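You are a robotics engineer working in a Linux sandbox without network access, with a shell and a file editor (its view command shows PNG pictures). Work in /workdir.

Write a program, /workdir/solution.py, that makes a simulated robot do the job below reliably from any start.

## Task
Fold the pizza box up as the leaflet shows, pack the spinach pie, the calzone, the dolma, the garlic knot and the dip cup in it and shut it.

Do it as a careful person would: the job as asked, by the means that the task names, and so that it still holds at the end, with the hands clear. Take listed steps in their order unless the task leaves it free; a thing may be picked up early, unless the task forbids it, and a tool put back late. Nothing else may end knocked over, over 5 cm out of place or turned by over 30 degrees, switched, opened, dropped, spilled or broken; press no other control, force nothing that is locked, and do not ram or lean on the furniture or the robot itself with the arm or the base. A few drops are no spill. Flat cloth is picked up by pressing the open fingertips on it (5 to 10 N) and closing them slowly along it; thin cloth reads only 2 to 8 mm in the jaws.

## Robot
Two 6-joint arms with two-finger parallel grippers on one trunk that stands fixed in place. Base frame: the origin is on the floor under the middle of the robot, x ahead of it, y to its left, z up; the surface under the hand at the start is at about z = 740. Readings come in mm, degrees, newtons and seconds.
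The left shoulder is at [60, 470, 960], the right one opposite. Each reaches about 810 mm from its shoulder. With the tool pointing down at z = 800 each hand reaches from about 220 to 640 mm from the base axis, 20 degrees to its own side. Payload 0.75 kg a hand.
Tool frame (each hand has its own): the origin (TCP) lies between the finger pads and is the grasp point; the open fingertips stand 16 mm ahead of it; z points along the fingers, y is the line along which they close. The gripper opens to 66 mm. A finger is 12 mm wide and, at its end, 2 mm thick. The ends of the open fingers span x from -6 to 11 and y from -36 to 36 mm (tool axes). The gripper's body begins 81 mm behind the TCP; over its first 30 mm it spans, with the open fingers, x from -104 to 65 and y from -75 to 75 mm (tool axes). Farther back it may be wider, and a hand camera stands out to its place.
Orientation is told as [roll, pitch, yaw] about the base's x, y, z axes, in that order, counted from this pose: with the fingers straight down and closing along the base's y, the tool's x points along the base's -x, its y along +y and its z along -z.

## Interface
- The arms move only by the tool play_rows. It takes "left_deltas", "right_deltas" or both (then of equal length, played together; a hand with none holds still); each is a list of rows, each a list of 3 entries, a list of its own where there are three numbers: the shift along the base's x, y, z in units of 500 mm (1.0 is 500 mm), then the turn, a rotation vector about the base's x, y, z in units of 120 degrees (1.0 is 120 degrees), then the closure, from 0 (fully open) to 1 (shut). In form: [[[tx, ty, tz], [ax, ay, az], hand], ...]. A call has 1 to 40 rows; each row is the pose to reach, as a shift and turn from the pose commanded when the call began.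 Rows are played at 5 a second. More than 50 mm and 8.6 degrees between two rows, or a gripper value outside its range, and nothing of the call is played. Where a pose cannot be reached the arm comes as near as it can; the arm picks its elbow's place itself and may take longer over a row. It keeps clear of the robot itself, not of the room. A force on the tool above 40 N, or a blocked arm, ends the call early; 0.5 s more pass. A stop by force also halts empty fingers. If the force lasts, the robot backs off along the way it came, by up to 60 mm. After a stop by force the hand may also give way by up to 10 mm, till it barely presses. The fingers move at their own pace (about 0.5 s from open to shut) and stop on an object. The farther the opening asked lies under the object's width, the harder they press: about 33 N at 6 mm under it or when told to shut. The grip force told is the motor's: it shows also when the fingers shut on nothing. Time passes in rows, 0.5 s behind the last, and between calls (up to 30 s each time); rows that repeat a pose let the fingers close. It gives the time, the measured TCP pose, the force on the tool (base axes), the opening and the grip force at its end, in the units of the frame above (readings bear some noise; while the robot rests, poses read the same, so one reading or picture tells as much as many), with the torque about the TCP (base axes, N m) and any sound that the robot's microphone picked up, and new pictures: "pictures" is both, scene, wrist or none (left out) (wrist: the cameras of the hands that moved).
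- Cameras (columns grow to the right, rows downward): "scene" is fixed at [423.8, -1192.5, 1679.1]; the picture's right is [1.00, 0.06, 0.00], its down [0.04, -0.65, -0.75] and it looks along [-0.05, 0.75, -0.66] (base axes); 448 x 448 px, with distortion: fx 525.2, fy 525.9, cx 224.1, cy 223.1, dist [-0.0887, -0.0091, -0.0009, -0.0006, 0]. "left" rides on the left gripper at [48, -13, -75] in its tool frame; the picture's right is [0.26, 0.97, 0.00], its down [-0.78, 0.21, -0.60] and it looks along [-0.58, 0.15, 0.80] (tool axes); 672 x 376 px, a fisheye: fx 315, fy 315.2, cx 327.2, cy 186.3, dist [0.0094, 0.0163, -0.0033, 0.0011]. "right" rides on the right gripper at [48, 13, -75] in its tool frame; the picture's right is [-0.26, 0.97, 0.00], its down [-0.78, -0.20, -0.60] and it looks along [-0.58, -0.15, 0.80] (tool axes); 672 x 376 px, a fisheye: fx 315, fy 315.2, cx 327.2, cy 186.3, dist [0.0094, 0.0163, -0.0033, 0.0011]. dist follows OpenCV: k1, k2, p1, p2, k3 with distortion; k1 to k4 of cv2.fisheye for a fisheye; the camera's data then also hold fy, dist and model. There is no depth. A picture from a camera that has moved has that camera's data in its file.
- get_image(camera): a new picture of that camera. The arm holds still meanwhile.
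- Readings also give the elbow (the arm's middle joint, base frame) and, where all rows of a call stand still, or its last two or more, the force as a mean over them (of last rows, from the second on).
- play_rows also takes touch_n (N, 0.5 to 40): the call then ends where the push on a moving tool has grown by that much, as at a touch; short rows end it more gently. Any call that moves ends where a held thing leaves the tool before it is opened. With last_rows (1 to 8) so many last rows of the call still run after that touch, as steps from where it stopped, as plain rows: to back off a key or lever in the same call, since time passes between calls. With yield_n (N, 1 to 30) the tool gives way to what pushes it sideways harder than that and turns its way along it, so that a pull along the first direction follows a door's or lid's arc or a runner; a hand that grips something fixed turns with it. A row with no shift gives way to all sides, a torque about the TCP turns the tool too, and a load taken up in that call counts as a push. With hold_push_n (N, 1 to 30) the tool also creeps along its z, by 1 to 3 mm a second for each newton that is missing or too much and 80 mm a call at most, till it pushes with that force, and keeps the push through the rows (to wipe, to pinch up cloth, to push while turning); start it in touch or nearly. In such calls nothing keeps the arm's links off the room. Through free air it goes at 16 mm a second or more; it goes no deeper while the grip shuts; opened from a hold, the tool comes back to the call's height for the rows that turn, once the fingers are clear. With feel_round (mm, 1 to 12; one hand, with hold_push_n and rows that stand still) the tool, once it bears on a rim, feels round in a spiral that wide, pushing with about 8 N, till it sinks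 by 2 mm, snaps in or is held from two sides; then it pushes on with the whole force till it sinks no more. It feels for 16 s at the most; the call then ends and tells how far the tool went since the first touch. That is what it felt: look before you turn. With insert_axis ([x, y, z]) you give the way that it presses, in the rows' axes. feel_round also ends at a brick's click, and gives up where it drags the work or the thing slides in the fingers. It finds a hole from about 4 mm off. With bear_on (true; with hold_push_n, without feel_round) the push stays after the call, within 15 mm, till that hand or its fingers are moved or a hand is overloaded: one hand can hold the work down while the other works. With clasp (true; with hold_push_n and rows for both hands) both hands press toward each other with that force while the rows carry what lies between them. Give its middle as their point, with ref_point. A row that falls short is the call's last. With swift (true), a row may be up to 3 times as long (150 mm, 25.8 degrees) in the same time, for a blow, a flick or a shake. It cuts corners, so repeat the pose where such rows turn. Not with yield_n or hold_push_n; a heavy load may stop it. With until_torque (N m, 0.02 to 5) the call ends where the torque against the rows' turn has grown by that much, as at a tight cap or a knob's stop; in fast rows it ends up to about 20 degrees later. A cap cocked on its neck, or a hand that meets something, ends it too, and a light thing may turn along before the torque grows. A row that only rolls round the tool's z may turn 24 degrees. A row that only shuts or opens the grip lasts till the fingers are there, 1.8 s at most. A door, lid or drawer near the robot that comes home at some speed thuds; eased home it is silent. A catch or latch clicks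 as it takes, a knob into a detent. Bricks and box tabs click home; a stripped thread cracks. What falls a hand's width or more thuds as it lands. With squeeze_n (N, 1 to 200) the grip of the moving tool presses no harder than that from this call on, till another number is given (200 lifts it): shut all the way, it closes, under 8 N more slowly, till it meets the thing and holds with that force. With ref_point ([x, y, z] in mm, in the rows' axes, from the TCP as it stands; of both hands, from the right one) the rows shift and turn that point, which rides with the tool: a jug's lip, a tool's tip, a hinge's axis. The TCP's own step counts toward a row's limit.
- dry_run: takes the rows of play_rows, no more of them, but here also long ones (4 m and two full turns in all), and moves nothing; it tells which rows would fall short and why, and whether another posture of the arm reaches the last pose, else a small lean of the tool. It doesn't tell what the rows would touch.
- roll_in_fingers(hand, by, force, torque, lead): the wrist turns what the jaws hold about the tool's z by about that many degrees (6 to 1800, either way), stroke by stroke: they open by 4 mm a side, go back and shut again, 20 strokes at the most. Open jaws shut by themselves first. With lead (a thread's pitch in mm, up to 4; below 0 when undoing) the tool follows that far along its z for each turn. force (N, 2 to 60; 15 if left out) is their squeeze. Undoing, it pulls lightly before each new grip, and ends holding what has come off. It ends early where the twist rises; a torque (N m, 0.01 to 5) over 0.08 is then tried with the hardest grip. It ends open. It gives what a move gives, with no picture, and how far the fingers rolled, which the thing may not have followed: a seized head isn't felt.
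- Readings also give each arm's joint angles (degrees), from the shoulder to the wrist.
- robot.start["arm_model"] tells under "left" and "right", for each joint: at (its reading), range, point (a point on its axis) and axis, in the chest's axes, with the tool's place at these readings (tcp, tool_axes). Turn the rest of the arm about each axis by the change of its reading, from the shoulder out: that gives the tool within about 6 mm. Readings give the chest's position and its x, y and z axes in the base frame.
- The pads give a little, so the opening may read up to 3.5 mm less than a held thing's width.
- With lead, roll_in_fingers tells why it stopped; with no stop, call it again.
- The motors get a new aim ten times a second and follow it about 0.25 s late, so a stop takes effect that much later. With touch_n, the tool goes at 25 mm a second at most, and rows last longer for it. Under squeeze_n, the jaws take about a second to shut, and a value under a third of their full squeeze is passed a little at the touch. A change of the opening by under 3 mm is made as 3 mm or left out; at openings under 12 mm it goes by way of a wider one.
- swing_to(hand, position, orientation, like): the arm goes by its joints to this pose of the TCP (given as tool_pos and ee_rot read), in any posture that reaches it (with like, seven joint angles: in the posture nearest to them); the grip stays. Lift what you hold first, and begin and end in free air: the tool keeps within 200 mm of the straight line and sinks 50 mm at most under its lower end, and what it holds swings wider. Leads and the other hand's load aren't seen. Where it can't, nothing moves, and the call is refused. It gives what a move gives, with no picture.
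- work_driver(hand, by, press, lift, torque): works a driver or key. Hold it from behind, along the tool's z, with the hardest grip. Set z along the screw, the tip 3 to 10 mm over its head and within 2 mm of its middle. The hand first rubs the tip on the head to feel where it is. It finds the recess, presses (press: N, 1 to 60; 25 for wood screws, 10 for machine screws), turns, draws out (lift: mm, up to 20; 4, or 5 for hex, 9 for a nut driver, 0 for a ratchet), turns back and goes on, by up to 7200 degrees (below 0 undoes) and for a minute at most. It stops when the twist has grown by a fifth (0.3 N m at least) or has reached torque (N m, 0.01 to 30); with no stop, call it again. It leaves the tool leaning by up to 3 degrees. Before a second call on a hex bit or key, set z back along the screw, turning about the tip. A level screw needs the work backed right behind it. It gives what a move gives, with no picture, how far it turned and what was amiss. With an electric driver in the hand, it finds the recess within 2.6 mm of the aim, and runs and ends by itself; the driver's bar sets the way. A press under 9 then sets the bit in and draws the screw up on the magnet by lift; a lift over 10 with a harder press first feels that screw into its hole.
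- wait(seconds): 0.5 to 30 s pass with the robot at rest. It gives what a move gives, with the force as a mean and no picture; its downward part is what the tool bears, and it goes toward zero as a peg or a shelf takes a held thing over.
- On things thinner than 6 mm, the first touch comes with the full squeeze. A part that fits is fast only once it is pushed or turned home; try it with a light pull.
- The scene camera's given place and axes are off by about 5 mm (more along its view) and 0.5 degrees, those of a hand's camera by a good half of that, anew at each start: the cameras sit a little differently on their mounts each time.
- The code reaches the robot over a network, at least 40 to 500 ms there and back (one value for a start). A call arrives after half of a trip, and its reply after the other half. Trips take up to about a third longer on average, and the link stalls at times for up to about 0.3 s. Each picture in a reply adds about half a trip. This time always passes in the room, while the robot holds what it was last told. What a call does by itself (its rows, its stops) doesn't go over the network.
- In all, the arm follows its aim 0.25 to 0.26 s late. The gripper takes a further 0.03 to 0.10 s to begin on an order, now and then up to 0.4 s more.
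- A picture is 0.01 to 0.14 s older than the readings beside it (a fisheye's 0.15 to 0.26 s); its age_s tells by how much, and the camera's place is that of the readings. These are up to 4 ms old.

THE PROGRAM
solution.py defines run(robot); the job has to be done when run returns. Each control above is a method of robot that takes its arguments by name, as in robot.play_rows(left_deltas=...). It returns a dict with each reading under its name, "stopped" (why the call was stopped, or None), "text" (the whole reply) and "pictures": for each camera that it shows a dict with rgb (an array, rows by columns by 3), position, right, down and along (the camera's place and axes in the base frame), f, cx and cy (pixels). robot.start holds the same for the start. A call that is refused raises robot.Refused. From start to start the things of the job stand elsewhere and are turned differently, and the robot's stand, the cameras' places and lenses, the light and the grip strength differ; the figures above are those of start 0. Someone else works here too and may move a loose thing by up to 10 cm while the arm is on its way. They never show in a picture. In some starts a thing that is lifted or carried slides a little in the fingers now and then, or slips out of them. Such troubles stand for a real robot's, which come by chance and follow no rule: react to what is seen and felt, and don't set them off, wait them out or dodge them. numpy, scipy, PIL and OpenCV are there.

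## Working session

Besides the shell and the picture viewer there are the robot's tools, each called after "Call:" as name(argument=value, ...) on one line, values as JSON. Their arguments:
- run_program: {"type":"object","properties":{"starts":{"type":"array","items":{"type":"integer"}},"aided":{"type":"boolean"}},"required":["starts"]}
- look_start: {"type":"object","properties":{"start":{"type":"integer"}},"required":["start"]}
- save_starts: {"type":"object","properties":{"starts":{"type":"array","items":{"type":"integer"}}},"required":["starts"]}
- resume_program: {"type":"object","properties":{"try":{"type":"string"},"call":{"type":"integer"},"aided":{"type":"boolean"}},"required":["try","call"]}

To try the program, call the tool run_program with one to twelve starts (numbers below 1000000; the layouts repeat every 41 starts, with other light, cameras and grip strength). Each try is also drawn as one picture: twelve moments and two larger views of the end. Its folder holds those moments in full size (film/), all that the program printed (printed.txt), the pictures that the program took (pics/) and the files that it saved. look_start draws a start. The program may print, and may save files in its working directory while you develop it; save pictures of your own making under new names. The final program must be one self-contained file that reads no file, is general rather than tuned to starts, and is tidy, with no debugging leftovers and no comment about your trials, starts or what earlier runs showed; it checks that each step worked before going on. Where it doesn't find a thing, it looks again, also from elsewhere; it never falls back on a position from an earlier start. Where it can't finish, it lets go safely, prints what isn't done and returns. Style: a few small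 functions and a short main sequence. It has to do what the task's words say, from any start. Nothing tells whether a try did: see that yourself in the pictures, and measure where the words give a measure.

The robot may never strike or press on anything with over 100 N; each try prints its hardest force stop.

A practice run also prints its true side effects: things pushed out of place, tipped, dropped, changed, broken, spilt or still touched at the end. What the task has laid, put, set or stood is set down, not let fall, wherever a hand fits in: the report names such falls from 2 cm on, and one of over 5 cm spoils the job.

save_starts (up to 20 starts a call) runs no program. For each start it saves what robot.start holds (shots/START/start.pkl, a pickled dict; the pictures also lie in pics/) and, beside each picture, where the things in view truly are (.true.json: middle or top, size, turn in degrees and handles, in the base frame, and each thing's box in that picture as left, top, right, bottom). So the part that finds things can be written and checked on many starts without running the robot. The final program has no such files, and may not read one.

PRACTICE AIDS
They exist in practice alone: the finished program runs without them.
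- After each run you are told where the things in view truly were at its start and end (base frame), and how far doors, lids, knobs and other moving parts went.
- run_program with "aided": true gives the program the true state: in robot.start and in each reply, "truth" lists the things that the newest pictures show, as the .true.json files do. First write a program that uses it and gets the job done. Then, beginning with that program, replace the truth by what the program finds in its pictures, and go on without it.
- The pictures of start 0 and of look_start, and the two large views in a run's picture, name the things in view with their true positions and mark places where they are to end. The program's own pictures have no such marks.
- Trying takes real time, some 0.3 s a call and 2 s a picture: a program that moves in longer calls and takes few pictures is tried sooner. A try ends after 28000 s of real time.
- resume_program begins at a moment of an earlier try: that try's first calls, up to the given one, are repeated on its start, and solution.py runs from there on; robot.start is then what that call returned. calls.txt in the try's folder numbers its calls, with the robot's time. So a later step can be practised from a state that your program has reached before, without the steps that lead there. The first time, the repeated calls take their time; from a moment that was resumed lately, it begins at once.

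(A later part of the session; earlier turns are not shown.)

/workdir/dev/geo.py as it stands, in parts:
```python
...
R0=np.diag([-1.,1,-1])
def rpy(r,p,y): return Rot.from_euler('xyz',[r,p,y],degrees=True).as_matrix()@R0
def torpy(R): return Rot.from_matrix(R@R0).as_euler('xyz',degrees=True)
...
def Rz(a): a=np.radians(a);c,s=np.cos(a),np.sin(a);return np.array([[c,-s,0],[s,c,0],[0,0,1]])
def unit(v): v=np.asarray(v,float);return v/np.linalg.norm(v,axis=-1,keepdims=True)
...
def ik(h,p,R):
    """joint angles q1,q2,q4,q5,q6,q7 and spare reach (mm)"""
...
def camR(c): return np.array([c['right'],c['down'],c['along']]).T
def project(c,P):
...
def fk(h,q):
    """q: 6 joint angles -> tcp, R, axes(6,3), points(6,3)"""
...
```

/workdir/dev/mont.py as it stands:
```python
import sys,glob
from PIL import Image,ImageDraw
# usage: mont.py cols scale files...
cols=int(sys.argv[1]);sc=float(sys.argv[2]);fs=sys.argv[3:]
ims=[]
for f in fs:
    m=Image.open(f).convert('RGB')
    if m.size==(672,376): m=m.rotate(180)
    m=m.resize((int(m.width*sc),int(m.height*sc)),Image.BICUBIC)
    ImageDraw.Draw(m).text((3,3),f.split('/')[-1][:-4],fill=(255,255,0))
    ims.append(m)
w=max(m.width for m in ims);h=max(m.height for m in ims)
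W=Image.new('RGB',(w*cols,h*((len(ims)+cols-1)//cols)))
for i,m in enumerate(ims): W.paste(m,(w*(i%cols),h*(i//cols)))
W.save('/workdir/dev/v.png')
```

View /workdir/dev/v.png

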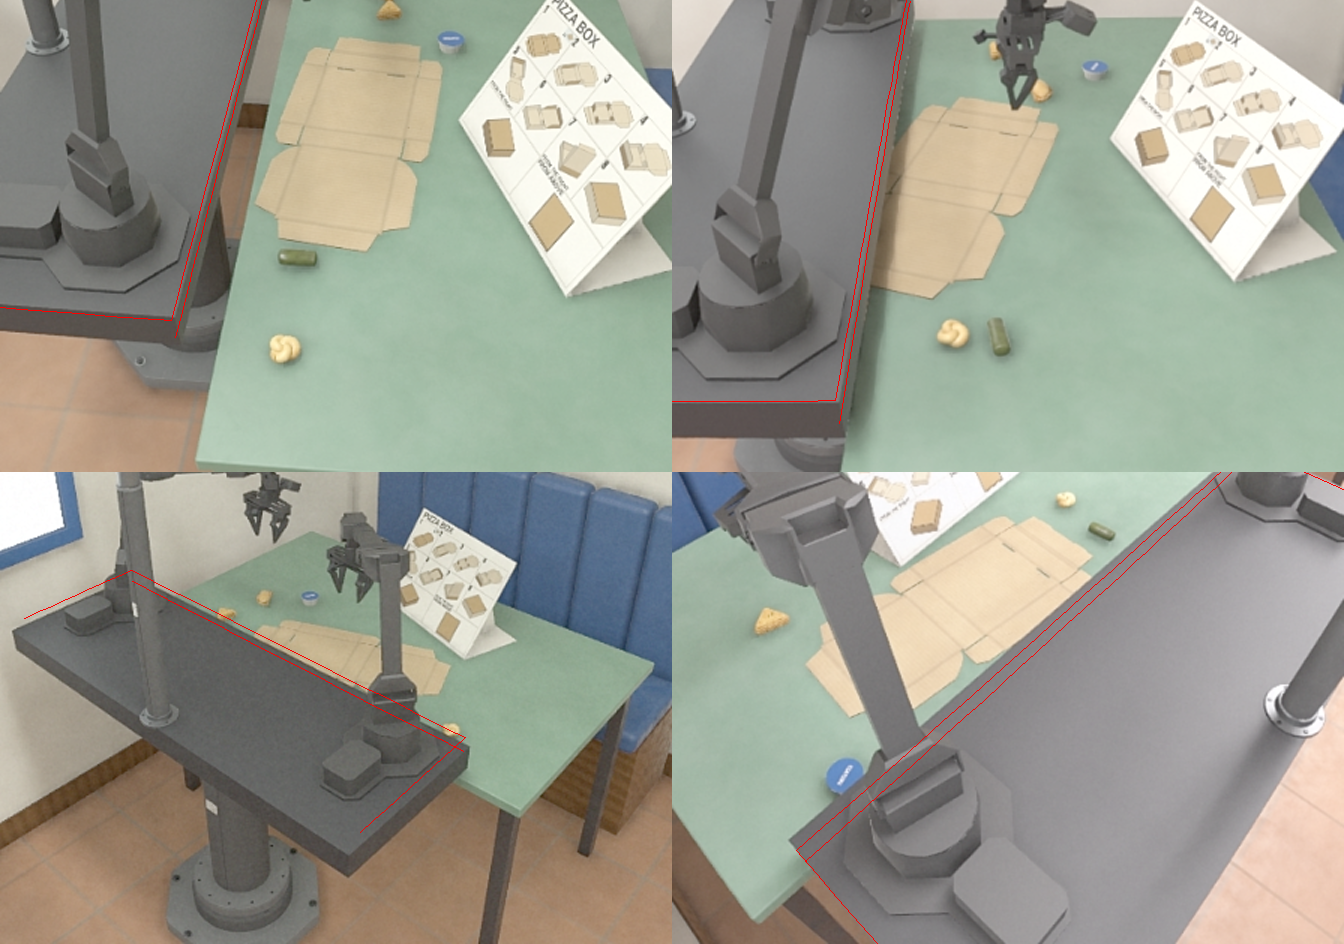

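```bash
cd /workdir; cat > dev/bot.py <<'E'
LOG=[];OUT=[]
def say(*a): OUT.append(' '.join(str(x) for x in a))
def rv(R): return Rot.from_matrix(R).as_rotvec(degrees=True)
def ex(v): return Rot.from_rotvec(v,degrees=True).as_matrix()
def hand(yaw,lu=0,lv=0): return ex([-lv,lu,0])@Rz(yaw)@R0
TIP=np.array([1.,0,16])
def gtau(h,q):
    p,R,ax,pt=fk(h,q)
    ms=[(pt[1]+pt[2])/2,(pt[2]+pt[3])/2,pt[3]+100*R[:,2]];m=[.8,.7,.9]
    return np.array([sum(mm*np.cross((c_-pt[j])/1000,[0,0,-9.81])@ax[j] for k,(c_,mm) in enumerate(zip(ms,m)) if k>=[0,0,1,2,2,2][j]) for j in range(6)])
def lag(h,q,d):
    t=gtau(h,q)
    sag=np.array([0,.11*t[1]+.2,.23*t[2]-.2,.1*t[3],.22*t[4]-.08,0])
    band=np.array([.1,.07*t[1]+.25,.11*t[2]+.03,.15,.17,.15])
    return sag-band*d
class Arm:
    def __init__(s,h,r,off):
        s.h=h;s.off=np.array(off,float);s.d=np.zeros(6);s.bias=np.zeros((2,6))
        s.read(r);s.cmd=fk(h,s.q)[:2];s.qd=s.q.copy();s.want=s.tip();s.g=float(np.clip(1-r[h+'_width']/66,0,1))
    def read(s,r):
        s.q=ik(s.h,r[s.h+'_tool_pos'],rpy(*r[s.h+'_ee_rot']))[0];s.width=r[s.h+'_width'];s.F=np.array(r[s.h+'_wrist_force'])
    def tip(s):
        p,R=fk(s.h,s.q+s.off)[:2];return p+R@TIP,R
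    def aim(s,p,R):
        q,sp=ik(s.h,p-R@TIP,R);q=q-s.off
        if sp<10 or q[4]<10 or abs(q[5])>172: say('BAD POSE',s.h,p,q,sp)
        s.d=np.clip(s.d+(q-s.qd)/.08,-1,1);s.qd=q
        k=(s.d+1)/2
        return fk(s.h,q-lag(s.h,q,s.d)-k*s.bias[1]-(1-k)*s.bias[0])[:2]
class Bot:
    def __init__(s,robot,offs,B):
        s.r=robot;s.last=robot.start;s.a={h:Arm(h,robot.start,offs[h]) for h in offs};s.B=B
    def W(s,p,R): return s.B[0]+s.B[1]@np.asarray(p,float),s.B[1]@R
    def inB(s,p,R): return s.B[1].T@(p-s.B[0]),s.B[1].T@R
    def note(s,r):
        s.last=r
        for a in s.a.values(): a.read(r)
        LOG.append(dict(r,off={h:a.off for h,a in s.a.items()}))
    def swing(s,h,p,R):
        a=s.a[h];s.note(s.r.swing_to(hand=h,position=list(map(float,p)),orientation=torpy(R).tolist()));a.cmd=(np.array(p,float),R);a.qd=a.q.copy();a.want=a.tip();a.d[:]=0
    def path(s,ways,step=25,turn=6,hold=0,**kw):
        """ways: {hand:[(tip,R,g)...]} in box frame, equal counts"""
        P={h:[] for h in ways}
        for i in range(len(next(iter(ways.values())))):
            seg={};n=1
            for h,w in ways.items():
                a=s.a[h];w=w[i];p,R=s.W(w[0],w[1] if w[1] is not None else s.inB(*a.want)[1])
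                if len(w)>2 and w[2] is not None:a.g=w[2]
                v=rv(R@a.want[1].T);seg[h]=(*a.want,p,v);a.want=(p,R)
                n=int(max(n,np.ceil(np.linalg.norm(p-seg[h][0])/step),np.ceil(np.linalg.norm(v)/turn)))
            for h,(p0,Ra,p,v) in seg.items():
                P[h]+=[(*s.a[h].aim(p0+(p-p0)*k/n,ex(v*k/n)@Ra),s.a[h].g) for k in range(1,n+1)]
        for h in P:P[h]+=[P[h][-1]]*hold
        N=len(P[h])
        for i in range(0,N,40):
            k=dict(kw)
            if i+40<N:k.pop('pictures',None)
            for h in P:
                p0,Ra=s.a[h].cmd;part=P[h][i:i+40]
                k[h+'_deltas']=[[((p-p0)/500).tolist(),(rv(R@Ra.T)/120).tolist(),g] for p,R,g in part]
                s.a[h].cmd=part[-1][:2]
            s.note(s.r.play_rows(**k))
            if s.last['stopped']:
                for h in P: a=s.a[h];a.cmd=fk(h,a.q)[:2];a.want=a.tip();a.qd=a.q.copy()
                break
        for h in P:
            a=s.a[h];p,R=s.inB(*a.tip());w,Q=s.inB(*a.want)
            say(len(LOG),h[0],'want',w.round(1),'got',p.round(1),rv(R@Q.T).round(1),'F',(s.B[1].T@a.F).round(0),'w',a.width,(s.last['stopped'] or '')[:150])
        if s.last['pictures'] and 'truth' in s.last: s.angles()
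    def angles(s):
        T={t['name']:t for t in s.last['truth']};b=T.get('pizza box')
        say('     ',b and (b['centre'],b['yaw'],b['tilt']),{''.join(w[0] for w in n.split()[2:]) if len(n.split())>3 else n.split()[2]:round(t['now']) for n,t in T.items() if 'now' in t})
    def go(s,h,p,R=None,g=None,**kw): s.path({h:[(p,R,g)]},**kw)
    def via(s,h,*pts,**kw): s.path({h:[p if isinstance(p,tuple) else (p,None) for p in pts]},**kw)
    def settle(s,h,tol=1.2,n=3):
        a=s.a[h]
        for _ in range(n):
            if np.linalg.norm(a.tip()[0]-a.want[0])<tol: break
            e=a.q-a.qd
            for j in range(6):
                if abs(a.d[j])>.5:a.bias[int(a.d[j]>0),j]+=.8*e[j]
            a.qd=a.q.copy();s.go(h,*s.inB(*a.want))
    def look(s,*cams):
        for c in cams:
            s.last=s.r.get_image(camera=c);LOG.append(s.last)
            if 'truth' in s.last:s.angles()
    def save(s): pickle.dump(LOG,open('log.pkl','wb'));open('out.txt','w').write('\n'.join(OUT).replace('. ',' ').replace('  ',' ').replace('  ',' '))
OFF0={'left':[-1.1,0,.6,2.8,-.3,.7],'right':[2.9,-1.5,1.7,-3.5,-4.4,.7]}
B0=(np.array([398,-18,740.]),Rz(-7.4))
def run(robot):
    b=Bot(robot,OFF0,B0)
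    try: main(b)
    finally: b.save()
E
cat > dev/mk.sh <<'E'
#!/bin/sh
cd /workdir; cat dev/geo.py dev/bot.py - > solution.py
E
chmod +x dev/mk.sh; dev/mk.sh <<'E'
def main(b):
    b.swing('left',[330,200,900],rpy(0,0,-20));b.swing('right',[330,-250,900],rpy(0,0,20))
    b.go('right',[10,-40,25],hand(90,-5,-30),g=0);b.settle('right')
    b.go('right',[10,-40,-7],step=5)
    b.go('left',[-155,40,25],hand(0,0,15),g=1);b.settle('left')
    b.go('left',[-155,40,-3],step=5,pictures='both')
    for u in (-150,-146,-142,-138,-134): b.go('left',[u,40,-2],step=2)
    b.look('left')
    for u,z in ((-134,2),(-134,6),(-133,10),(-131,15),(-125,22),(-115,28),(-100,32),(-85,33),(-70,30)): b.go('left',[u,40,z],step=2,pictures='both')
    b.via('left',[-150,40,30],step=8,pictures='both')
    b.last=b.r.wait(seconds=10);b.look('scene')
E
```

```text
(no output)
```

Call:
run_program(starts=[0], aided=true)

```text
start 0: the program ran to its end; ended at 57 s after 27 calls; force stops 0; side effects: side box is still touched; picture: runs/009_start0/film.png
truly, at the start (base frame, mm): pizza box middle [398.0, -18.0, 741.0], turned 173.0 degrees; spinach pie middle [447.0, 289.0, 751.0], turned -113.0 degrees; pizza box inside top [398.0, -20.0, 743.0], turned 173.0 degrees; calzone middle [420.0, 380.0, 751.0], turned -29.0 degrees; dolma middle [316.0, -420.0, 750.0], turned 179.0 degrees; garlic knot middle [314.0, -585.0, 751.0], turned -111.0 degrees; dip cup middle [571.0, 173.0, 752.0], turned -172.0 degrees; pizza box right front ear middle [299.0, 118.0, 741.0], turned to -0.0 degrees (shut 90.0, open 0.0); pizza box front wall middle [414.0, 102.0, 741.0], turned to -0.0 degrees (shut 90.0, open 0.0); pizza box wall top middle [417.0, 130.0, 741.0], turned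 to -0.0 degrees (shut 90.0, open 0.0); pizza box inner wall middle [421.0, 157.0, 741.0], turned to 0.0 degrees (shut 90.0, open 0.0); pizza box right side middle [283.0, -3.0, 741.0], turned to 0.0 degrees (shut 90.0, open 0.0); pizza box left front ear middle [529.0, 88.0, 741.0], turned to -0.0 degrees (shut 90.0, open 0.0); pizza box left side middle [513.0, -33.0, 741.0], turned to 0.0 degrees (shut 90.0, open 0.0); pizza box right back ear middle [267.0, -123.0, 741.0], turned to 0.0 degrees (shut 90.0, open 0.0); pizza box back wall middle [382.0, -138.0, 741.0], turned to -0.0 degrees (shut 90.0, open 0.0)
truly, at the end (base frame, mm): pizza box middle [410.0, -4.0, 741.0], turned 172.0 degrees; spinach pie middle [447.0, 289.0, 751.0], turned -113.0 degrees; pizza box inside top [410.0, -6.0, 743.0], turned 172.0 degrees; calzone middle [420.0, 380.0, 751.0], turned -29.0 degrees; dolma middle [316.0, -420.0, 750.0], turned 179.0 degrees; garlic knot middle [314.0, -585.0, 751.0], turned -111.0 degrees; dip cup middle [571.0, 173.0, 752.0], turned -172.0 degrees; pizza box right side middle [295.0, 12.0, 742.0], turned to 0.3 degrees (shut 90.0, open 0.0); pizza box back wall middle [393.0, -124.0, 742.0], turned to 0.2 degrees (shut 90.0, open 0.0); pizza box right front ear middle [312.0, 133.0, 742.0], turned to -0.0 degrees (shut 90.0, open 0.0); pizza box left side middle [525.0, -20.0, 742.0], turned to 0.2 degrees (shut 90.0, open 0.0); pizza box left back ear middle [508.0, -140.0, 742.0], turned to 0.2 degrees (shut 90.0, open 0.0); pizza box right back ear middle [279.0, -107.0, 742.0], turned to 0.5 degrees (shut 90.0, open 0.0); pizza box front wall middle [427.0, 116.0, 742.0], turned to 0.3 degrees (shut 90.0, open 0.0); pizza box lid middle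 [377.0, -239.0, 742.0], turned to -0.2 degrees (shut 90.0, open 0.0); pizza box wall top middle [431.0, 144.0, 742.0], turned to 0.0 degrees (shut 90.0, open 0.0)
truly, parts that move: pizza box right front ear turns from 90 (shut) to 0 (open) degrees: -0 at the start, -0 to -0 on the way, -0 at the end; pizza box front wall turns from 90 (shut) to 0 (open) degrees: -0 at the start, -0 to 0.3 on the way, 0.3 at the end; pizza box wall top turns from 90 (shut) to 0 (open) degrees: -0 at the start, -0 to -0 on the way, 0 at the end; pizza box inner wall turns from 90 (shut) to 0 (open) degrees: 0 at the start, 0 to 0 on the way, 0 at the end; pizza box right side turns from 90 (shut) to 0 (open) degrees: 0 at the start, 0 to 0.3 on the way, 0.3 at the end; pizza box left front ear turns from 90 (shut) to 0 (open) degrees: -0 at the start, -0 to -0 on the way, -0 at the end; pizza box left side turns from 90 (shut) to 0 (open) degrees: 0 at the start, 0 to 0.2 on the way, 0.2 at the end; pizza box right back ear turns from 90 (shut) to 0 (open) degrees: 0 at the start, 0 to 0.5 on the way, 0.5 at the end
```

```bash
cd /workdir; cut -c1-150 runs/009_start0/out.txt | head -34; python3 dev/mont.py 2 1 $(ls runs/009_start0/pics/*left.png | sed -n 2,5p)
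```

```text
3 r want [ 10 -40 25.] got [ 8.5 -41.9 25.1] [-0.2 -0 0.1] F [-3 -3 3.] w 66.0 
4 r want [ 10 -40 25.] got [ 10.5 -38.7 25.1] [ 0.1 -0 -0.1] F [-3 -3 2.] w 66.0 
5 r want [ 10 -40 25.] got [ 10.1 -39.1 24.7] [ 0.1 0.1 -0 ] F [ 3 4 -2.] w 66.0 
6 r want [ 10 -40 -7.] got [ 18.3 -28.6 16.8] [ 2.5 -0.5 -1.3] F [ -6 -11 26.] w 66.0 
7 l want [-155 40 25.] got [-155.1 41.8 24.2] [0.1 0.2 0 ] F [-2 4 1.] w 0.0 
8 l want [-155 40 25.] got [-154.3 39.6 24.4] [-0 0.2 0.2] F [-2 3 2.] w 0.0 
9 l want [-155 40 -3.] got [-154.4 39.1 -1.6] [ 0 -0.2 -0.4] F [-3 2 2.] w 0.0 
  ([409.0, -5.0, 741.0], 172.0, 0) {'rs': 0, 'bw': 0, 'rfe': 0, 'ls': 0, 'lbe': 0, 'rbe': 0, 'fw': 0, 'lid': 0, 'wt': 0}
10 l want [-150 40 -2.] got [-149.8 40.6 -1.8] [ 0 -0.3 -0.5] F [-3 4 1.] w 0.0 
11 l want [-146 40 -2.] got [-145.3 39.8 -1.2] [-0.1 -0.3 -0.5] F [-3 4 1.] w 0.0 
12 l want [-142 40 -2.] got [-141.6 38.3 -2.3] [-0.1 -0.3 -0.5] F [-3 4 2.] w 0.0 
13 l want [-138 40 -2.] got [-138.2 39.1 -2 ] [ 0.2 -0.3 -0.3] F [-3 4 2.] w 0.0 
14 l want [-134 40 -2.] got [-135.1 39 -2.3] [ 0.2 -0.2 -0.2] F [-4 4 1.] w 0.0 
  ([409.0, -5.0, 741.0], 172.0, 0) {'rs': 0, 'bw': 0, 'rfe': 0, 'ls': 0, 'lbe': 0, 'rbe': 0, 'fw': 0, 'lid': 0, 'wt': 0}
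16 l want [-134 40 2.] got [-133.4 39.1 1.6] [ 0.1 0.3 -0.1] F [ 2 -3 -3.] w 0.0 
  ([409.0, -5.0, 741.0], 172.0, 0) {'rs': 0, 'bw': 0, 'rfe': 0, 'ls': 0, 'lbe': 0, 'rbe': 0, 'fw': 0, 'wt': 0, 'lid': 0}
17 l want [-134 40 6.] got [-131.2 37.8 7.9] [-0.4 -0.1 0 ] F [ 3 -4 -4.] w 0.0 
  ([410.0, -5.0, 741.0], 172.0, 0) {'rs': 0, 'bw': 0, 'rfe': 0, 'ls': 0, 'lbe': 0, 'rbe': 0, 'fw': 0, 'wt': 0, 'lid': 0}
18 l want [-133 40 10.] got [-130.3 37.4 12.4] [-0.5 -0.1 0.5] F [ 1 -3 -4.] w 0.0 
  ([410.0, -5.0, 741.0], 172.0, 0) {'rs': 0, 'bw': 0, 'rfe': 0, 'ls': 0, 'lbe': 0, 'rbe': 0, 'fw': 0, 'wt': 0, 'lid': 0}
19 l want [-131 40 15.] got [-130 38.1 14.6] [-0.2 0.1 0.3] F [ 1 -0 -4.] w 0.0 
  ([410.0, -5.0, 741.0], 172.0, 0) {'rs': 0, 'bw': 0, 'rfe': 0, 'ls': 0, 'lbe': 0, 'rbe': 0, 'fw': 0, 'wt': 0, 'lid': 0}
20 l want [-125 40 22.] got [-125.1 39.2 22.3] [ 0 -0.1 0.2] F [ 1 -1 -4.] w 0.0 
  ([410.0, -5.0, 741.0], 172.0, 0) {'rs': 0, 'bw': 0, 'rfe': 0, 'ls': 0, 'lbe': 0, 'rbe': 0, 'fw': 0, 'wt': 0, 'lid': 0}
21 l want [-115 40 28.] got [-115.6 39.1 28.7] [-0.1 -0.1 -0.1] F [-3 4 0.] w 0.0 
  ([410.0, -4.0, 741.0], 172.0, 0) {'rs': 0, 'bw': 0, 'rfe': 0, 'ls': 0, 'lbe': 0, 'rbe': 0, 'fw': 0, 'wt': 0, 'lid': 0}
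22 l want [-100 40 32.] got [-99.4 38.4 32.7] [ 0.1 -0.1 -0.2] F [-3 4 1.] w 0.0 
  ([410.0, -4.0, 741.0], 172.0, 0) {'rs': 0, 'bw': 0, 'rfe': 0, 'ls': 0, 'lbe': 0, 'rbe': 0, 'fw': 0, 'wt': 0, 'lid': 0}
23 l want [-85 40 33.] got [-83.5 38.3 33.5] [-0 -0.1 -0.4] F [-3 4 2.] w 0.0 
  ([410.0, -4.0, 741.0], 172.0, 0) {'rs': 0, 'bw': 0, 'rfe': 0, 'ls': 0, 'lbe': 0, 'fw': 0, 'rbe': 0, 'wt': 0, 'iw': 0}
24 l want [-70 40 30.] got [-69.7 39.7 29.7] [ 0 -0.1 -0.5] F [-2 3 1.] w 0.0 
  ([410.0, -4.0, 741.0], 172.0, 0) {'rs': 0, 'bw': 0, 'rfe': 0, 'ls': 0, 'lbe': 0, 'fw': 0, 'rbe': 0, 'wt': 0, 'iw': 0}
25 l want [-150 40 30.] got [-150.1 39.2 30.4] [0 0.1 0.1] F [ 3 -5 -3.] w 0.0 
  ([410.0, -4.0, 741.0], 172.0, 0) {'rs': 0, 'bw': 0, 'rfe': 0, 'ls': 0, 'lbe': 0, 'rbe': 0, 'fw': 0, 'lid': 0, 'wt': 0}
```

View /workdir/dev/v.png

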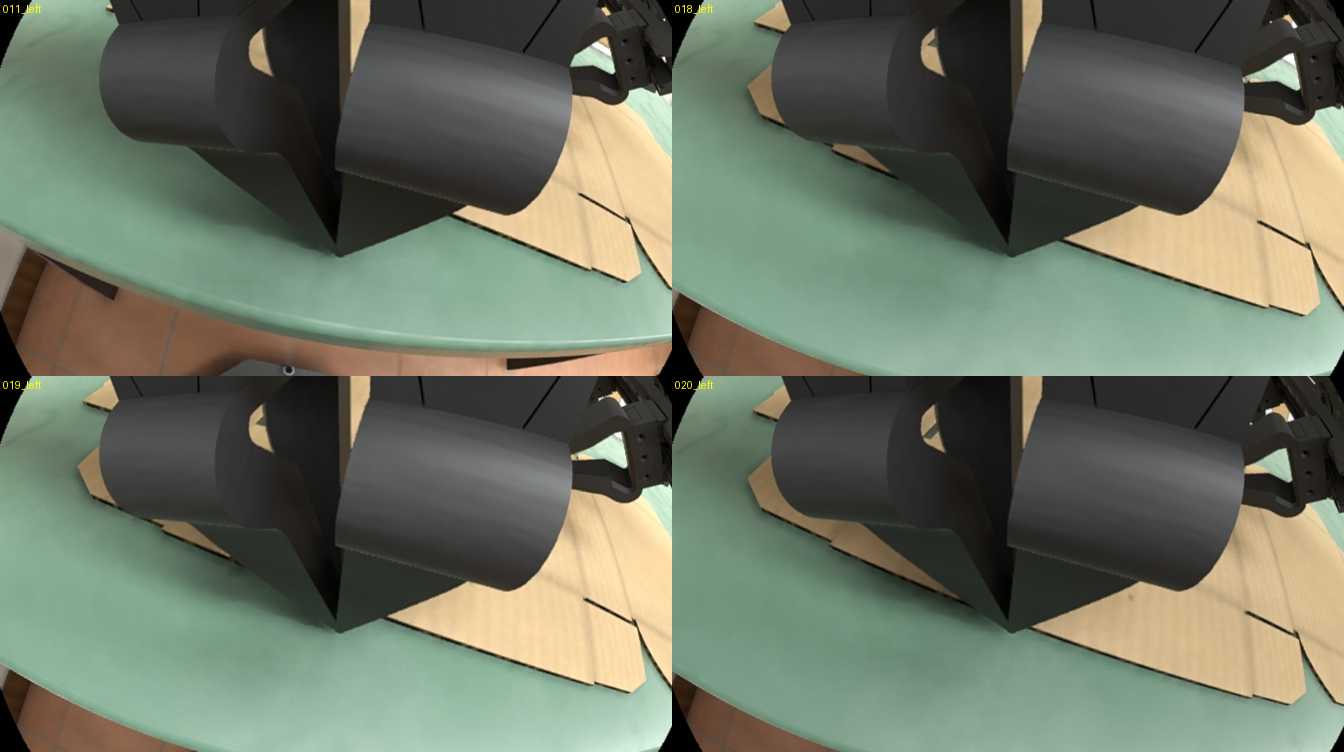

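```bash
cd /workdir/dev; cat > t7.py <<'E'
from geo import *
# average finger silhouettes in tool frame, on the plane y=+-33
out=[]
for h in('left','right'):
  for sg in(1,-1):
    acc=[]
    for s in range(40):
        d=pickle.load(open(f'../shots/{s}/start.pkl','rb'));c=d['pictures'][h];p=np.array(d[h+'_tool_pos']);R=rpy(*d[h+'_ee_rot'])
        S=10;x=np.arange(-17.5,17.5,1/S);z=np.arange(-10,25,1/S)
        G=p+x[None,:,None]*R[:,0]+z[:,None,None]*R[:,2]+sg*33*R[:,1]
        uv=project(c,G).astype(np.float32);acc.append(cv2.remap(c['rgb'],uv[...,0],uv[...,1],cv2.INTER_CUBIC))
        if s<3 and sg==1: print(h,R.T@(c['position']-p),(R.T@camR(c)).T.round(3).tolist(),c['f'],c['cx'],c['cy'],c['dist'])
    col=[]
    for im in (np.median(acc,0),acc[0],acc[1]):
        im=(255*(im/255.)**.5).astype(np.uint8)
        for v in range(-15,20,5): cv2.line(im,(int((v+17.5)*S),0),(int((v+17.5)*S),999),(255,0,0) if v==0 else (0,160,255),1)
        for v in range(-10,25,5): cv2.line(im,(0,(v+10)*S),(999,(v+10)*S),(255,0,0) if v==0 else (0,160,255),1)
        col.append(im)
    out.append(np.vstack(col))
cv2.imwrite('v.png',np.hstack(out)[...,::-1])
E
python3 t7.py
```

```text
left [ 47.78 -13.63 -76.09] [[0.256, 0.967, 0.001], [-0.775, 0.206, -0.597], [-0.577, 0.152, 0.802]] 315.0 327.2 186.3 [ 0.01  0.02 -0.    0.  ]
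left [ 48.68 -13.18 -75.55] [[0.256, 0.967, 0.002], [-0.775, 0.206, -0.597], [-0.578, 0.151, 0.802]] 315.0 327.2 186.3 [ 0.01  0.02 -0.    0.  ]
left [ 48.54 -13.06 -75.64] [[0.256, 0.967, -0.0], [-0.776, 0.205, -0.596], [-0.576, 0.153, 0.803]] 315.0 327.2 186.3 [ 0.01  0.02 -0.    0.  ]
right [ 48.31  11.88 -74.91] [[-0.255, 0.967, 0.001], [-0.776, -0.204, -0.596], [-0.576, -0.153, 0.803]] 315.0 327.2 186.3 [ 0.01  0.02 -0.    0.  ]
right [ 49.26  12.46 -74.26] [[-0.255, 0.967, 0.0], [-0.775, -0.204, -0.598], [-0.578, -0.153, 0.802]] 315.0 327.2 186.3 [ 0.01  0.02 -0.    0.  ]
right [ 49.11  12.57 -74.53] [[-0.256, 0.967, -0.0], [-0.776, -0.205, -0.596], [-0.577, -0.152, 0.803]] 315.0 327.2 186.3 [ 0.01  0.02 -0.    0.  ]
```

View /workdir/dev/v.png

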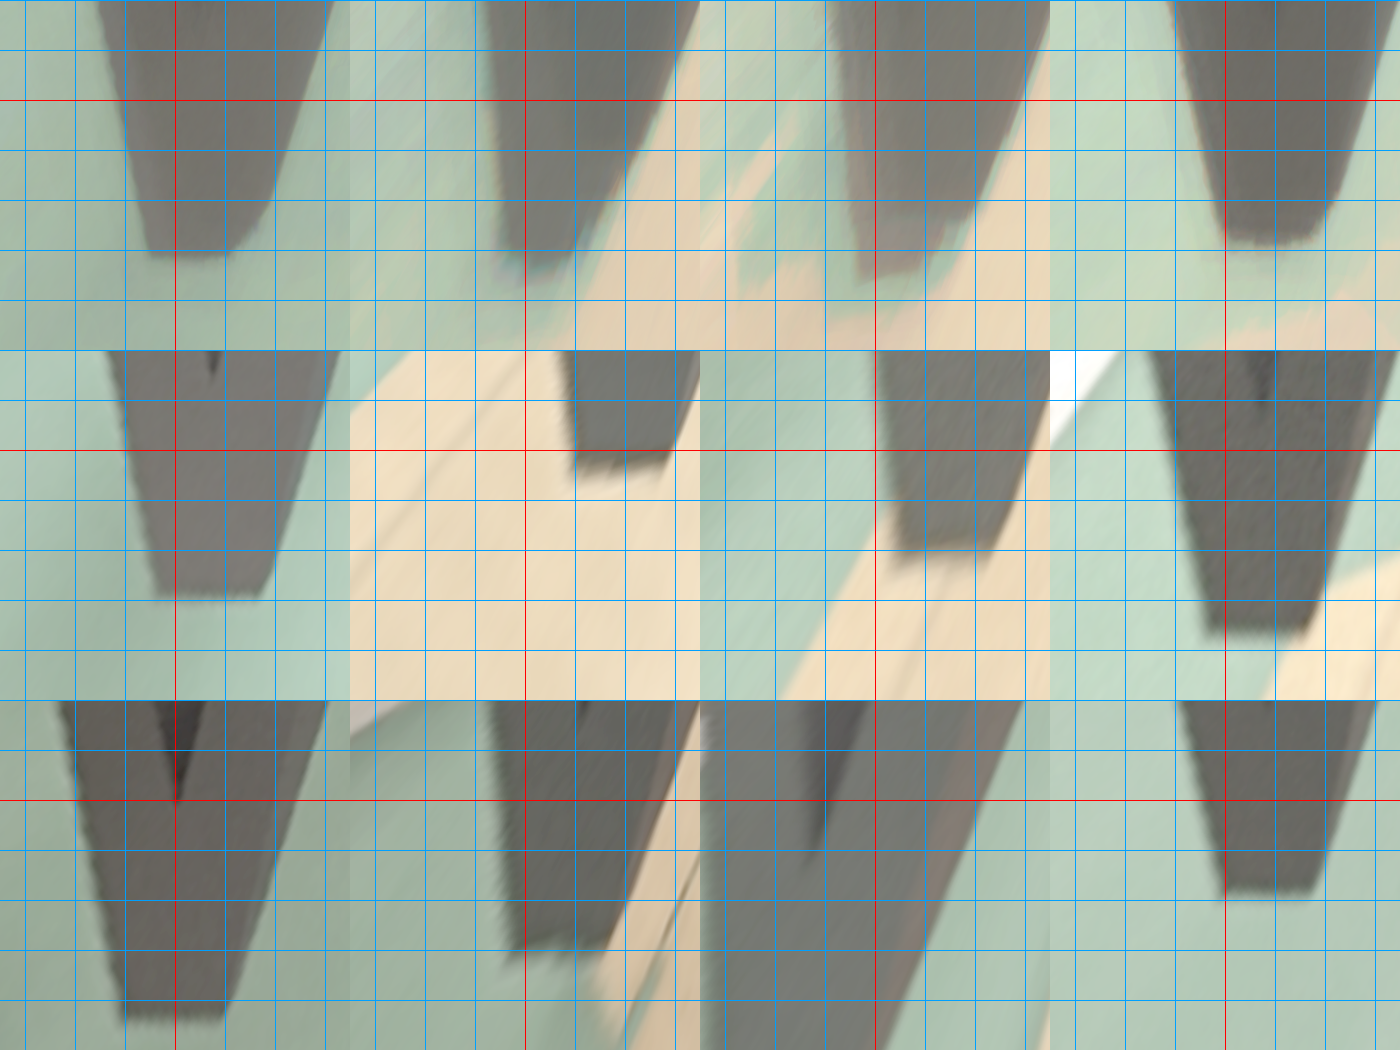

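```bash
cd /workdir; dev/mk.sh <<'E'
def main(b):
    rng=np.random.default_rng(2)
    for a in b.a.values(): a.off[:]=0
    T={t['name']:t for t in b.last['truth']};c=np.array(T['pizza box']['centre'])
    b.B=(np.array([0,0,740.]),np.eye(3))
    b.swing('left',[330,400,950],rpy(0,0,-20));b.swing('right',[330,-400,950],rpy(0,0,20))
    for h,s in(('left',1),('right',-1)):
        n=0;P=[]
        while n<16:
            p=np.array([rng.uniform(270,500),c[1]-80+s*rng.uniform(-40,220),rng.uniform(50,130)])
            R=hand(-s*rng.uniform(-60,170),rng.normal(-5,20),s*rng.normal(15,20))
            q,sp=ik(h,p+[0,0,740]-R@TIP,R)
            d=R@[-.58,.15*s,.8];hit=p+R@[48,0,-91];hit=hit-d*hit[2]/d[2]
            if sp<20 or q[4]<18 or R[2,2]>-.72 or abs(q[3])>80 or abs(q[5])>150 or d[2]>-.6 or np.linalg.norm(hit[:2]-c[:2]+[0,60])>110: continue
            n+=1;P.append((q[5],p,R))
        for _,p,R in sorted(P,key=lambda t:t[0]):
            b.go(h,p,R,hold=2,pictures='wrist')
        b.go(h,p*[1,1,0]+[0,0,200],hand(-s*80))
        b.go(h,[330,s*400,210],hand(-s*20))
E
cat > dev/fit1.py <<'E'
from geo import *
from scipy.ndimage import map_coordinates
HALF=np.array([(0,-198),(31,-198),(34,-201),(64,-201),(67,-198),(87,-198),(87.5,-152),(129,-151.5),(139,-137),(139.5,-94),(140.7,-93),(140.7,93),(139.5,94),(139,135),(129,148.5),(92,148.5),(100,155),(112,168),(121,183),(126,198),(126,305),(87,324),(85,328.5),(75,368.5),(0,368.5)],float)
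def samples(H,step=5):
    P=np.vstack([H,(H*[-1,1])[::-1]]);out=[];nn=[];sid=[]
    for i,(a,b) in enumerate(zip(P[:-1],P[1:])):
        l=np.linalg.norm(b-a)
        if l<6: continue
        n=max(1,int(l/step));d=(b-a)/l
        for t in (np.arange(n)+.5)/n: out.append(a+(b-a)*t);nn.append([d[1],-d[0]]);sid.append(i if i<len(H) else len(P)-2-i)
    return np.array(out),np.array(nn),np.array(sid)
def moved(c,x,piv):
    Q=Rot.from_rotvec(x[3:],degrees=True).as_matrix();d=dict(c)
    d['position']=piv+Q@(np.asarray(c['position'])-piv)+x[:3]
    for k in('right','down','along'): d[k]=Q@np.asarray(c[k])
    return d
def fit(c,piv,Rb,cb,H=HALF,x=None,ranges=(45,35,25,15,10,6,4,3,2)):
    f=cv2.GaussianBlur(c['rgb'].astype(np.float32),(0,0),.6);F=(f[...,0]-f[...,1])/(f[...,0]+f[...,1]+1);V=f[...,0]
    S,N,sid=samples(H);x=np.zeros(6) if x is None else x.copy()
    P=np.c_[S,np.full(len(S),3.)]@Rb.T+cb;N3=np.c_[N,np.zeros(len(S))]@Rb.T;T3=np.cross([0,0,1.],N3)
    for rg in ranges:
        d=moved(c,x,piv);uv=project(d,P);t=unit(project(d,P+T3)-uv);n=np.c_[t[:,1],-t[:,0]];sc=((project(d,P+N3)-uv)*n).sum(1);n*=np.sign(sc)[:,None]
        face=np.maximum(0,((project(d,P-[0,0,3])-uv)*n).sum(1))
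        o=np.arange(-rg,rg+.1,.5)
        def at(I,e): q=uv[:,None]+(o[None,:]+np.reshape(e,(-1,1)))[...,None]*n[:,None];return map_coordinates(I,[q[...,1],q[...,0]],order=1,cval=0)
        ok=(at(F,-3)>.015)&(at(V,-3)>110)&(at(F,face+3.5)<-.03)&(at(V,face+3.5)>45)
        g=(at(V,-1)-at(V,1))*ok
        k=g.argmax(1);good=g.max(1)>15
        i=np.arange(len(k));kk=np.clip(k,1,g.shape[1]-2);a,b,e=g[i,kk-1],g[i,kk],g[i,kk+1]
        off=o[k]+np.clip(.25*(e-a)/np.maximum(2*b-a-e,1e-6),-.25,.25)
        tgt=uv+off[:,None]*n
        for it in range(3):
            res=lambda x:((project(moved(c,x,piv),P[good])-tgt[good])*n[good]).sum(1)
            r=res(x);J=np.array([(res(x+np.eye(6)[j]*.01)-r)/.01 for j in range(6)]).T
            w=1/(1+(r/(rg/3))**2);pr=np.diag(1/np.array([10,10,10,4,4,4.])**2)*(rg/3)**2*2
            A=J.T@(J*w[:,None])+pr
            x=x-np.linalg.solve(A,J.T@(w*r)+pr@x)
    r=res(x)
    return x,good,r,A,(sid[good],-r/abs(sc[good]),abs(sc[good]),face[good])
def boxpose(T):
    T={t['name']:t for t in T};A=[];B=[]
    K={'':(0,0),' right front ear':(116,-122.5),' left front ear':(-116,-122.5),' front wall':(0,-121.2),' wall top':(0,-149.1),' inner wall':(0,-176.6),' right side':(116.1,0),' left side':(-116.1,0),' right back ear':(116,120.8),' left back ear':(-116,120.8),' back wall':(0,121.2),' lid':(0,237.3),' lid flap':(0,348.6),' left lid wing':(-106.2,240.7),' right lid wing':(106.2,240.7)}
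    for k,v in K.items():
        if 'pizza box'+k in T: A.append(complex(*v));B.append(complex(*T['pizza box'+k]['centre'][:2]))
    A=np.array(A);B=np.array(B);z=((B-B.mean())*np.conj(A-A.mean())).sum();z/=abs(z);c=B.mean()-z*A.mean()
    return np.array([c.real,c.imag,740]),Rz(np.degrees(np.angle(z)))
E
```

```text
(no output)
```

Call:
run_program(starts=[0,17], aided=true)

```text
start 0: the program ran to its end; ended at 122 s after 38 calls; force stops 0; side effects: none; picture: runs/010_start0/film.png
truly, at the start (base frame, mm): pizza box middle [398.0, -18.0, 741.0], turned 173.0 degrees; spinach pie middle [447.0, 289.0, 751.0], turned -113.0 degrees; pizza box inside top [398.0, -20.0, 743.0], turned 173.0 degrees; calzone middle [420.0, 380.0, 751.0], turned -29.0 degrees; dolma middle [316.0, -420.0, 750.0], turned 179.0 degrees; garlic knot middle [314.0, -585.0, 751.0], turned -111.0 degrees; dip cup middle [571.0, 173.0, 752.0], turned -172.0 degrees; pizza box right front ear middle [299.0, 118.0, 741.0], turned to -0.0 degrees (shut 90.0, open 0.0); pizza box front wall middle [414.0, 102.0, 741.0], turned to -0.0 degrees (shut 90.0, open 0.0); pizza box wall top middle [417.0, 130.0, 741.0], turned to -0.0 degrees (shut 90.0, open 0.0); pizza box inner wall middle [421.0, 157.0, 741.0], turned to 0.0 degrees (shut 90.0, open 0.0); pizza box right side middle [283.0, -3.0, 741.0], turned to 0.0 degrees (shut 90.0, open 0.0); pizza box left front ear middle [529.0, 88.0, 741.0], turned to -0.0 degrees (shut 90.0, open 0.0); pizza box left side middle [513.0, -33.0, 741.0], turned to 0.0 degrees (shut 90.0, open 0.0); pizza box right back ear middle [267.0, -123.0, 741.0], turned to 0.0 degrees (shut 90.0, open 0.0); pizza box back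 wall middle [382.0, -138.0, 741.0], turned to -0.0 degrees (shut 90.0, open 0.0)
truly, at the end (base frame, mm): pizza box middle [398.0, -18.0, 741.0], turned 173.0 degrees; spinach pie middle [447.0, 289.0, 751.0], turned -113.0 degrees; pizza box inside top [398.0, -20.0, 743.0], turned 173.0 degrees; calzone middle [420.0, 380.0, 751.0], turned -29.0 degrees; dolma middle [316.0, -420.0, 750.0], turned 179.0 degrees; garlic knot middle [314.0, -585.0, 751.0], turned -111.0 degrees; dip cup middle [571.0, 173.0, 752.0], turned -172.0 degrees; pizza box lid flap middle [353.0, -364.0, 741.0], turned to 0.0 degrees (shut 90.0, open 0.0); pizza box lid middle [367.0, -253.0, 741.0], turned to 0.0 degrees (shut 90.0, open 0.0); pizza box right lid wing middle [262.0, -243.0, 741.0], turned to 0.0 degrees (shut 90.0, open 0.0); pizza box left lid wing middle [472.0, -270.0, 741.0], turned to 0.0 degrees (shut 90.0, open 0.0); pizza box inner wall middle [421.0, 157.0, 741.0], turned to 0.0 degrees (shut 90.0, open 0.0); pizza box back wall middle [382.0, -138.0, 741.0], turned to -0.0 degrees (shut 90.0, open 0.0); pizza box right front ear middle [299.0, 118.0, 741.0], turned to -0.0 degrees (shut 90.0, open 0.0); pizza box right back ear middle [267.0, -123.0, 741.0], turned to 0.0 degrees (shut 90.0, open 0.0); pizza box wall top middle [417.0, 130.0, 741.0], turned to -0.0 degrees (shut 90.0, open 0.0)
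truly, parts that move: pizza box right front ear turns from 90 (shut) to 0 (open) degrees: -0 at the start, -0 to -0 on the way, -0 at the end; pizza box front wall turns from 90 (shut) to 0 (open) degrees: -0 at the start, -0 to -0 on the way, -0 at the end; pizza box wall top turns from 90 (shut) to 0 (open) degrees: -0 at the start, -0 to -0 on the way, -0 at the end; pizza box inner wall turns from 90 (shut) to 0 (open) degrees: 0 at the start, 0 to 0 on the way, 0 at the end; pizza box right side turns from 90 (shut) to 0 (open) degrees: 0 at the start, 0 to 0 on the way, 0 at the end; pizza box left front ear turns from 90 (shut) to 0 (open) degrees: -0 at the start, -0 to -0 on the way, -0 at the end; pizza box left side turns from 90 (shut) to 0 (open) degrees: 0 at the start, 0 to 0 on the way, 0 at the end; pizza box right back ear turns from 90 (shut) to 0 (open) degrees: 0 at the start, 0 to 0 on the way, 0 at the end

start 17: the program ran to its end; ended at 108 s after 38 calls; force stops 0; side effects: none; picture: runs/010_start17/film.png
truly, at the start (base frame, mm): pizza box middle [401.0, 27.0, 741.0], turned 174.0 degrees; spinach pie middle [291.0, 466.0, 751.0], turned 17.0 degrees; pizza box inside top [401.0, 25.0, 743.0], turned 174.0 degrees; calzone middle [441.0, 393.0, 751.0], turned 115.0 degrees; dolma middle [274.0, -411.0, 750.0], turned 109.0 degrees; garlic knot middle [549.0, -384.0, 751.0], turned 44.0 degrees; dip cup middle [644.0, 393.0, 752.0], turned 50.0 degrees; pizza box wall top middle [417.0, 175.0, 741.0], turned to -0.0 degrees (shut 90.0, open 0.0); pizza box inner wall middle [420.0, 202.0, 741.0], turned to 0.0 degrees (shut 90.0, open 0.0); pizza box front wall middle [414.0, 147.0, 741.0], turned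 to -0.0 degrees (shut 90.0, open 0.0); pizza box right front ear middle [299.0, 161.0, 741.0], turned to -0.0 degrees (shut 90.0, open 0.0); pizza box back wall middle [388.0, -94.0, 741.0], turned to -0.0 degrees (shut 90.0, open 0.0); pizza box right back ear middle [273.0, -81.0, 741.0], turned to 0.0 degrees (shut 90.0, open 0.0); pizza box right side middle [286.0, 39.0, 741.0], turned to 0.0 degrees (shut 90.0, open 0.0); pizza box lid middle [376.0, -209.0, 741.0], turned to 0.0 degrees (shut 90.0, open 0.0); pizza box left front ear middle [530.0, 136.0, 741.0], turned to -0.0 degrees (shut 90.0, open 0.0)
truly, at the end (base frame, mm): pizza box middle [401.0, 27.0, 741.0], turned 174.0 degrees; pizza box inside top [401.0, 25.0, 743.0], turned 174.0 degrees; dolma middle [274.0, -411.0, 750.0], turned 109.0 degrees; garlic knot middle [549.0, -384.0, 751.0], turned 44.0 degrees; pizza box lid flap middle [364.0, -320.0, 741.0], turned to 0.0 degrees (shut 90.0, open 0.0); pizza box lid middle [376.0, -209.0, 741.0], turned to 0.0 degrees (shut 90.0, open 0.0); pizza box right lid wing middle [270.0, -201.0, 741.0], turned to 0.0 degrees (shut 90.0, open 0.0); pizza box inner wall middle [420.0, 202.0, 741.0], turned to 0.0 degrees (shut 90.0, open 0.0); pizza box left lid wing middle [481.0, -224.0, 741.0], turned to 0.0 degrees (shut 90.0, open 0.0); pizza box right front ear middle [299.0, 161.0, 741.0], turned to -0.0 degrees (shut 90.0, open 0.0); pizza box wall top middle [417.0, 175.0, 741.0], turned to -0.0 degrees (shut 90.0, open 0.0); pizza box front wall middle [414.0, 147.0, 741.0], turned to -0.0 degrees (shut 90.0, open 0.0); pizza box back wall middle [388.0, -94.0, 741.0], turned to -0.0 degrees (shut 90.0, open 0.0); pizza box right back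 ear middle [273.0, -81.0, 741.0], turned to 0.0 degrees (shut 90.0, open 0.0); pizza box left front ear middle [530.0, 136.0, 741.0], turned to -0.0 degrees (shut 90.0, open 0.0); pizza box left back ear middle [503.0, -106.0, 741.0], turned to 0.0 degrees (shut 90.0, open 0.0)
truly, parts that move: pizza box wall top turns from 90 (shut) to 0 (open) degrees: -0 at the start, -0 to -0 on the way, -0 at the end; pizza box inner wall turns from 90 (shut) to 0 (open) degrees: 0 at the start, 0 to 0 on the way, 0 at the end; pizza box front wall turns from 90 (shut) to 0 (open) degrees: -0 at the start, -0 to -0 on the way, -0 at the end; pizza box right front ear turns from 90 (shut) to 0 (open) degrees: -0 at the start, -0 to -0 on the way, -0 at the end; pizza box back wall turns from 90 (shut) to 0 (open) degrees: -0 at the start, -0 to -0 on the way, -0 at the end; pizza box right back ear turns from 90 (shut) to 0 (open) degrees: 0 at the start, 0 to 0 on the way, 0 at the end; pizza box right side turns from 90 (shut) to 0 (open) degrees: 0 at the start, 0 to 0 on the way, 0 at the end; pizza box lid turns from 90 (shut) to 0 (open) degrees: 0 at the start, 0 to 0 on the way, 0 at the end
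```

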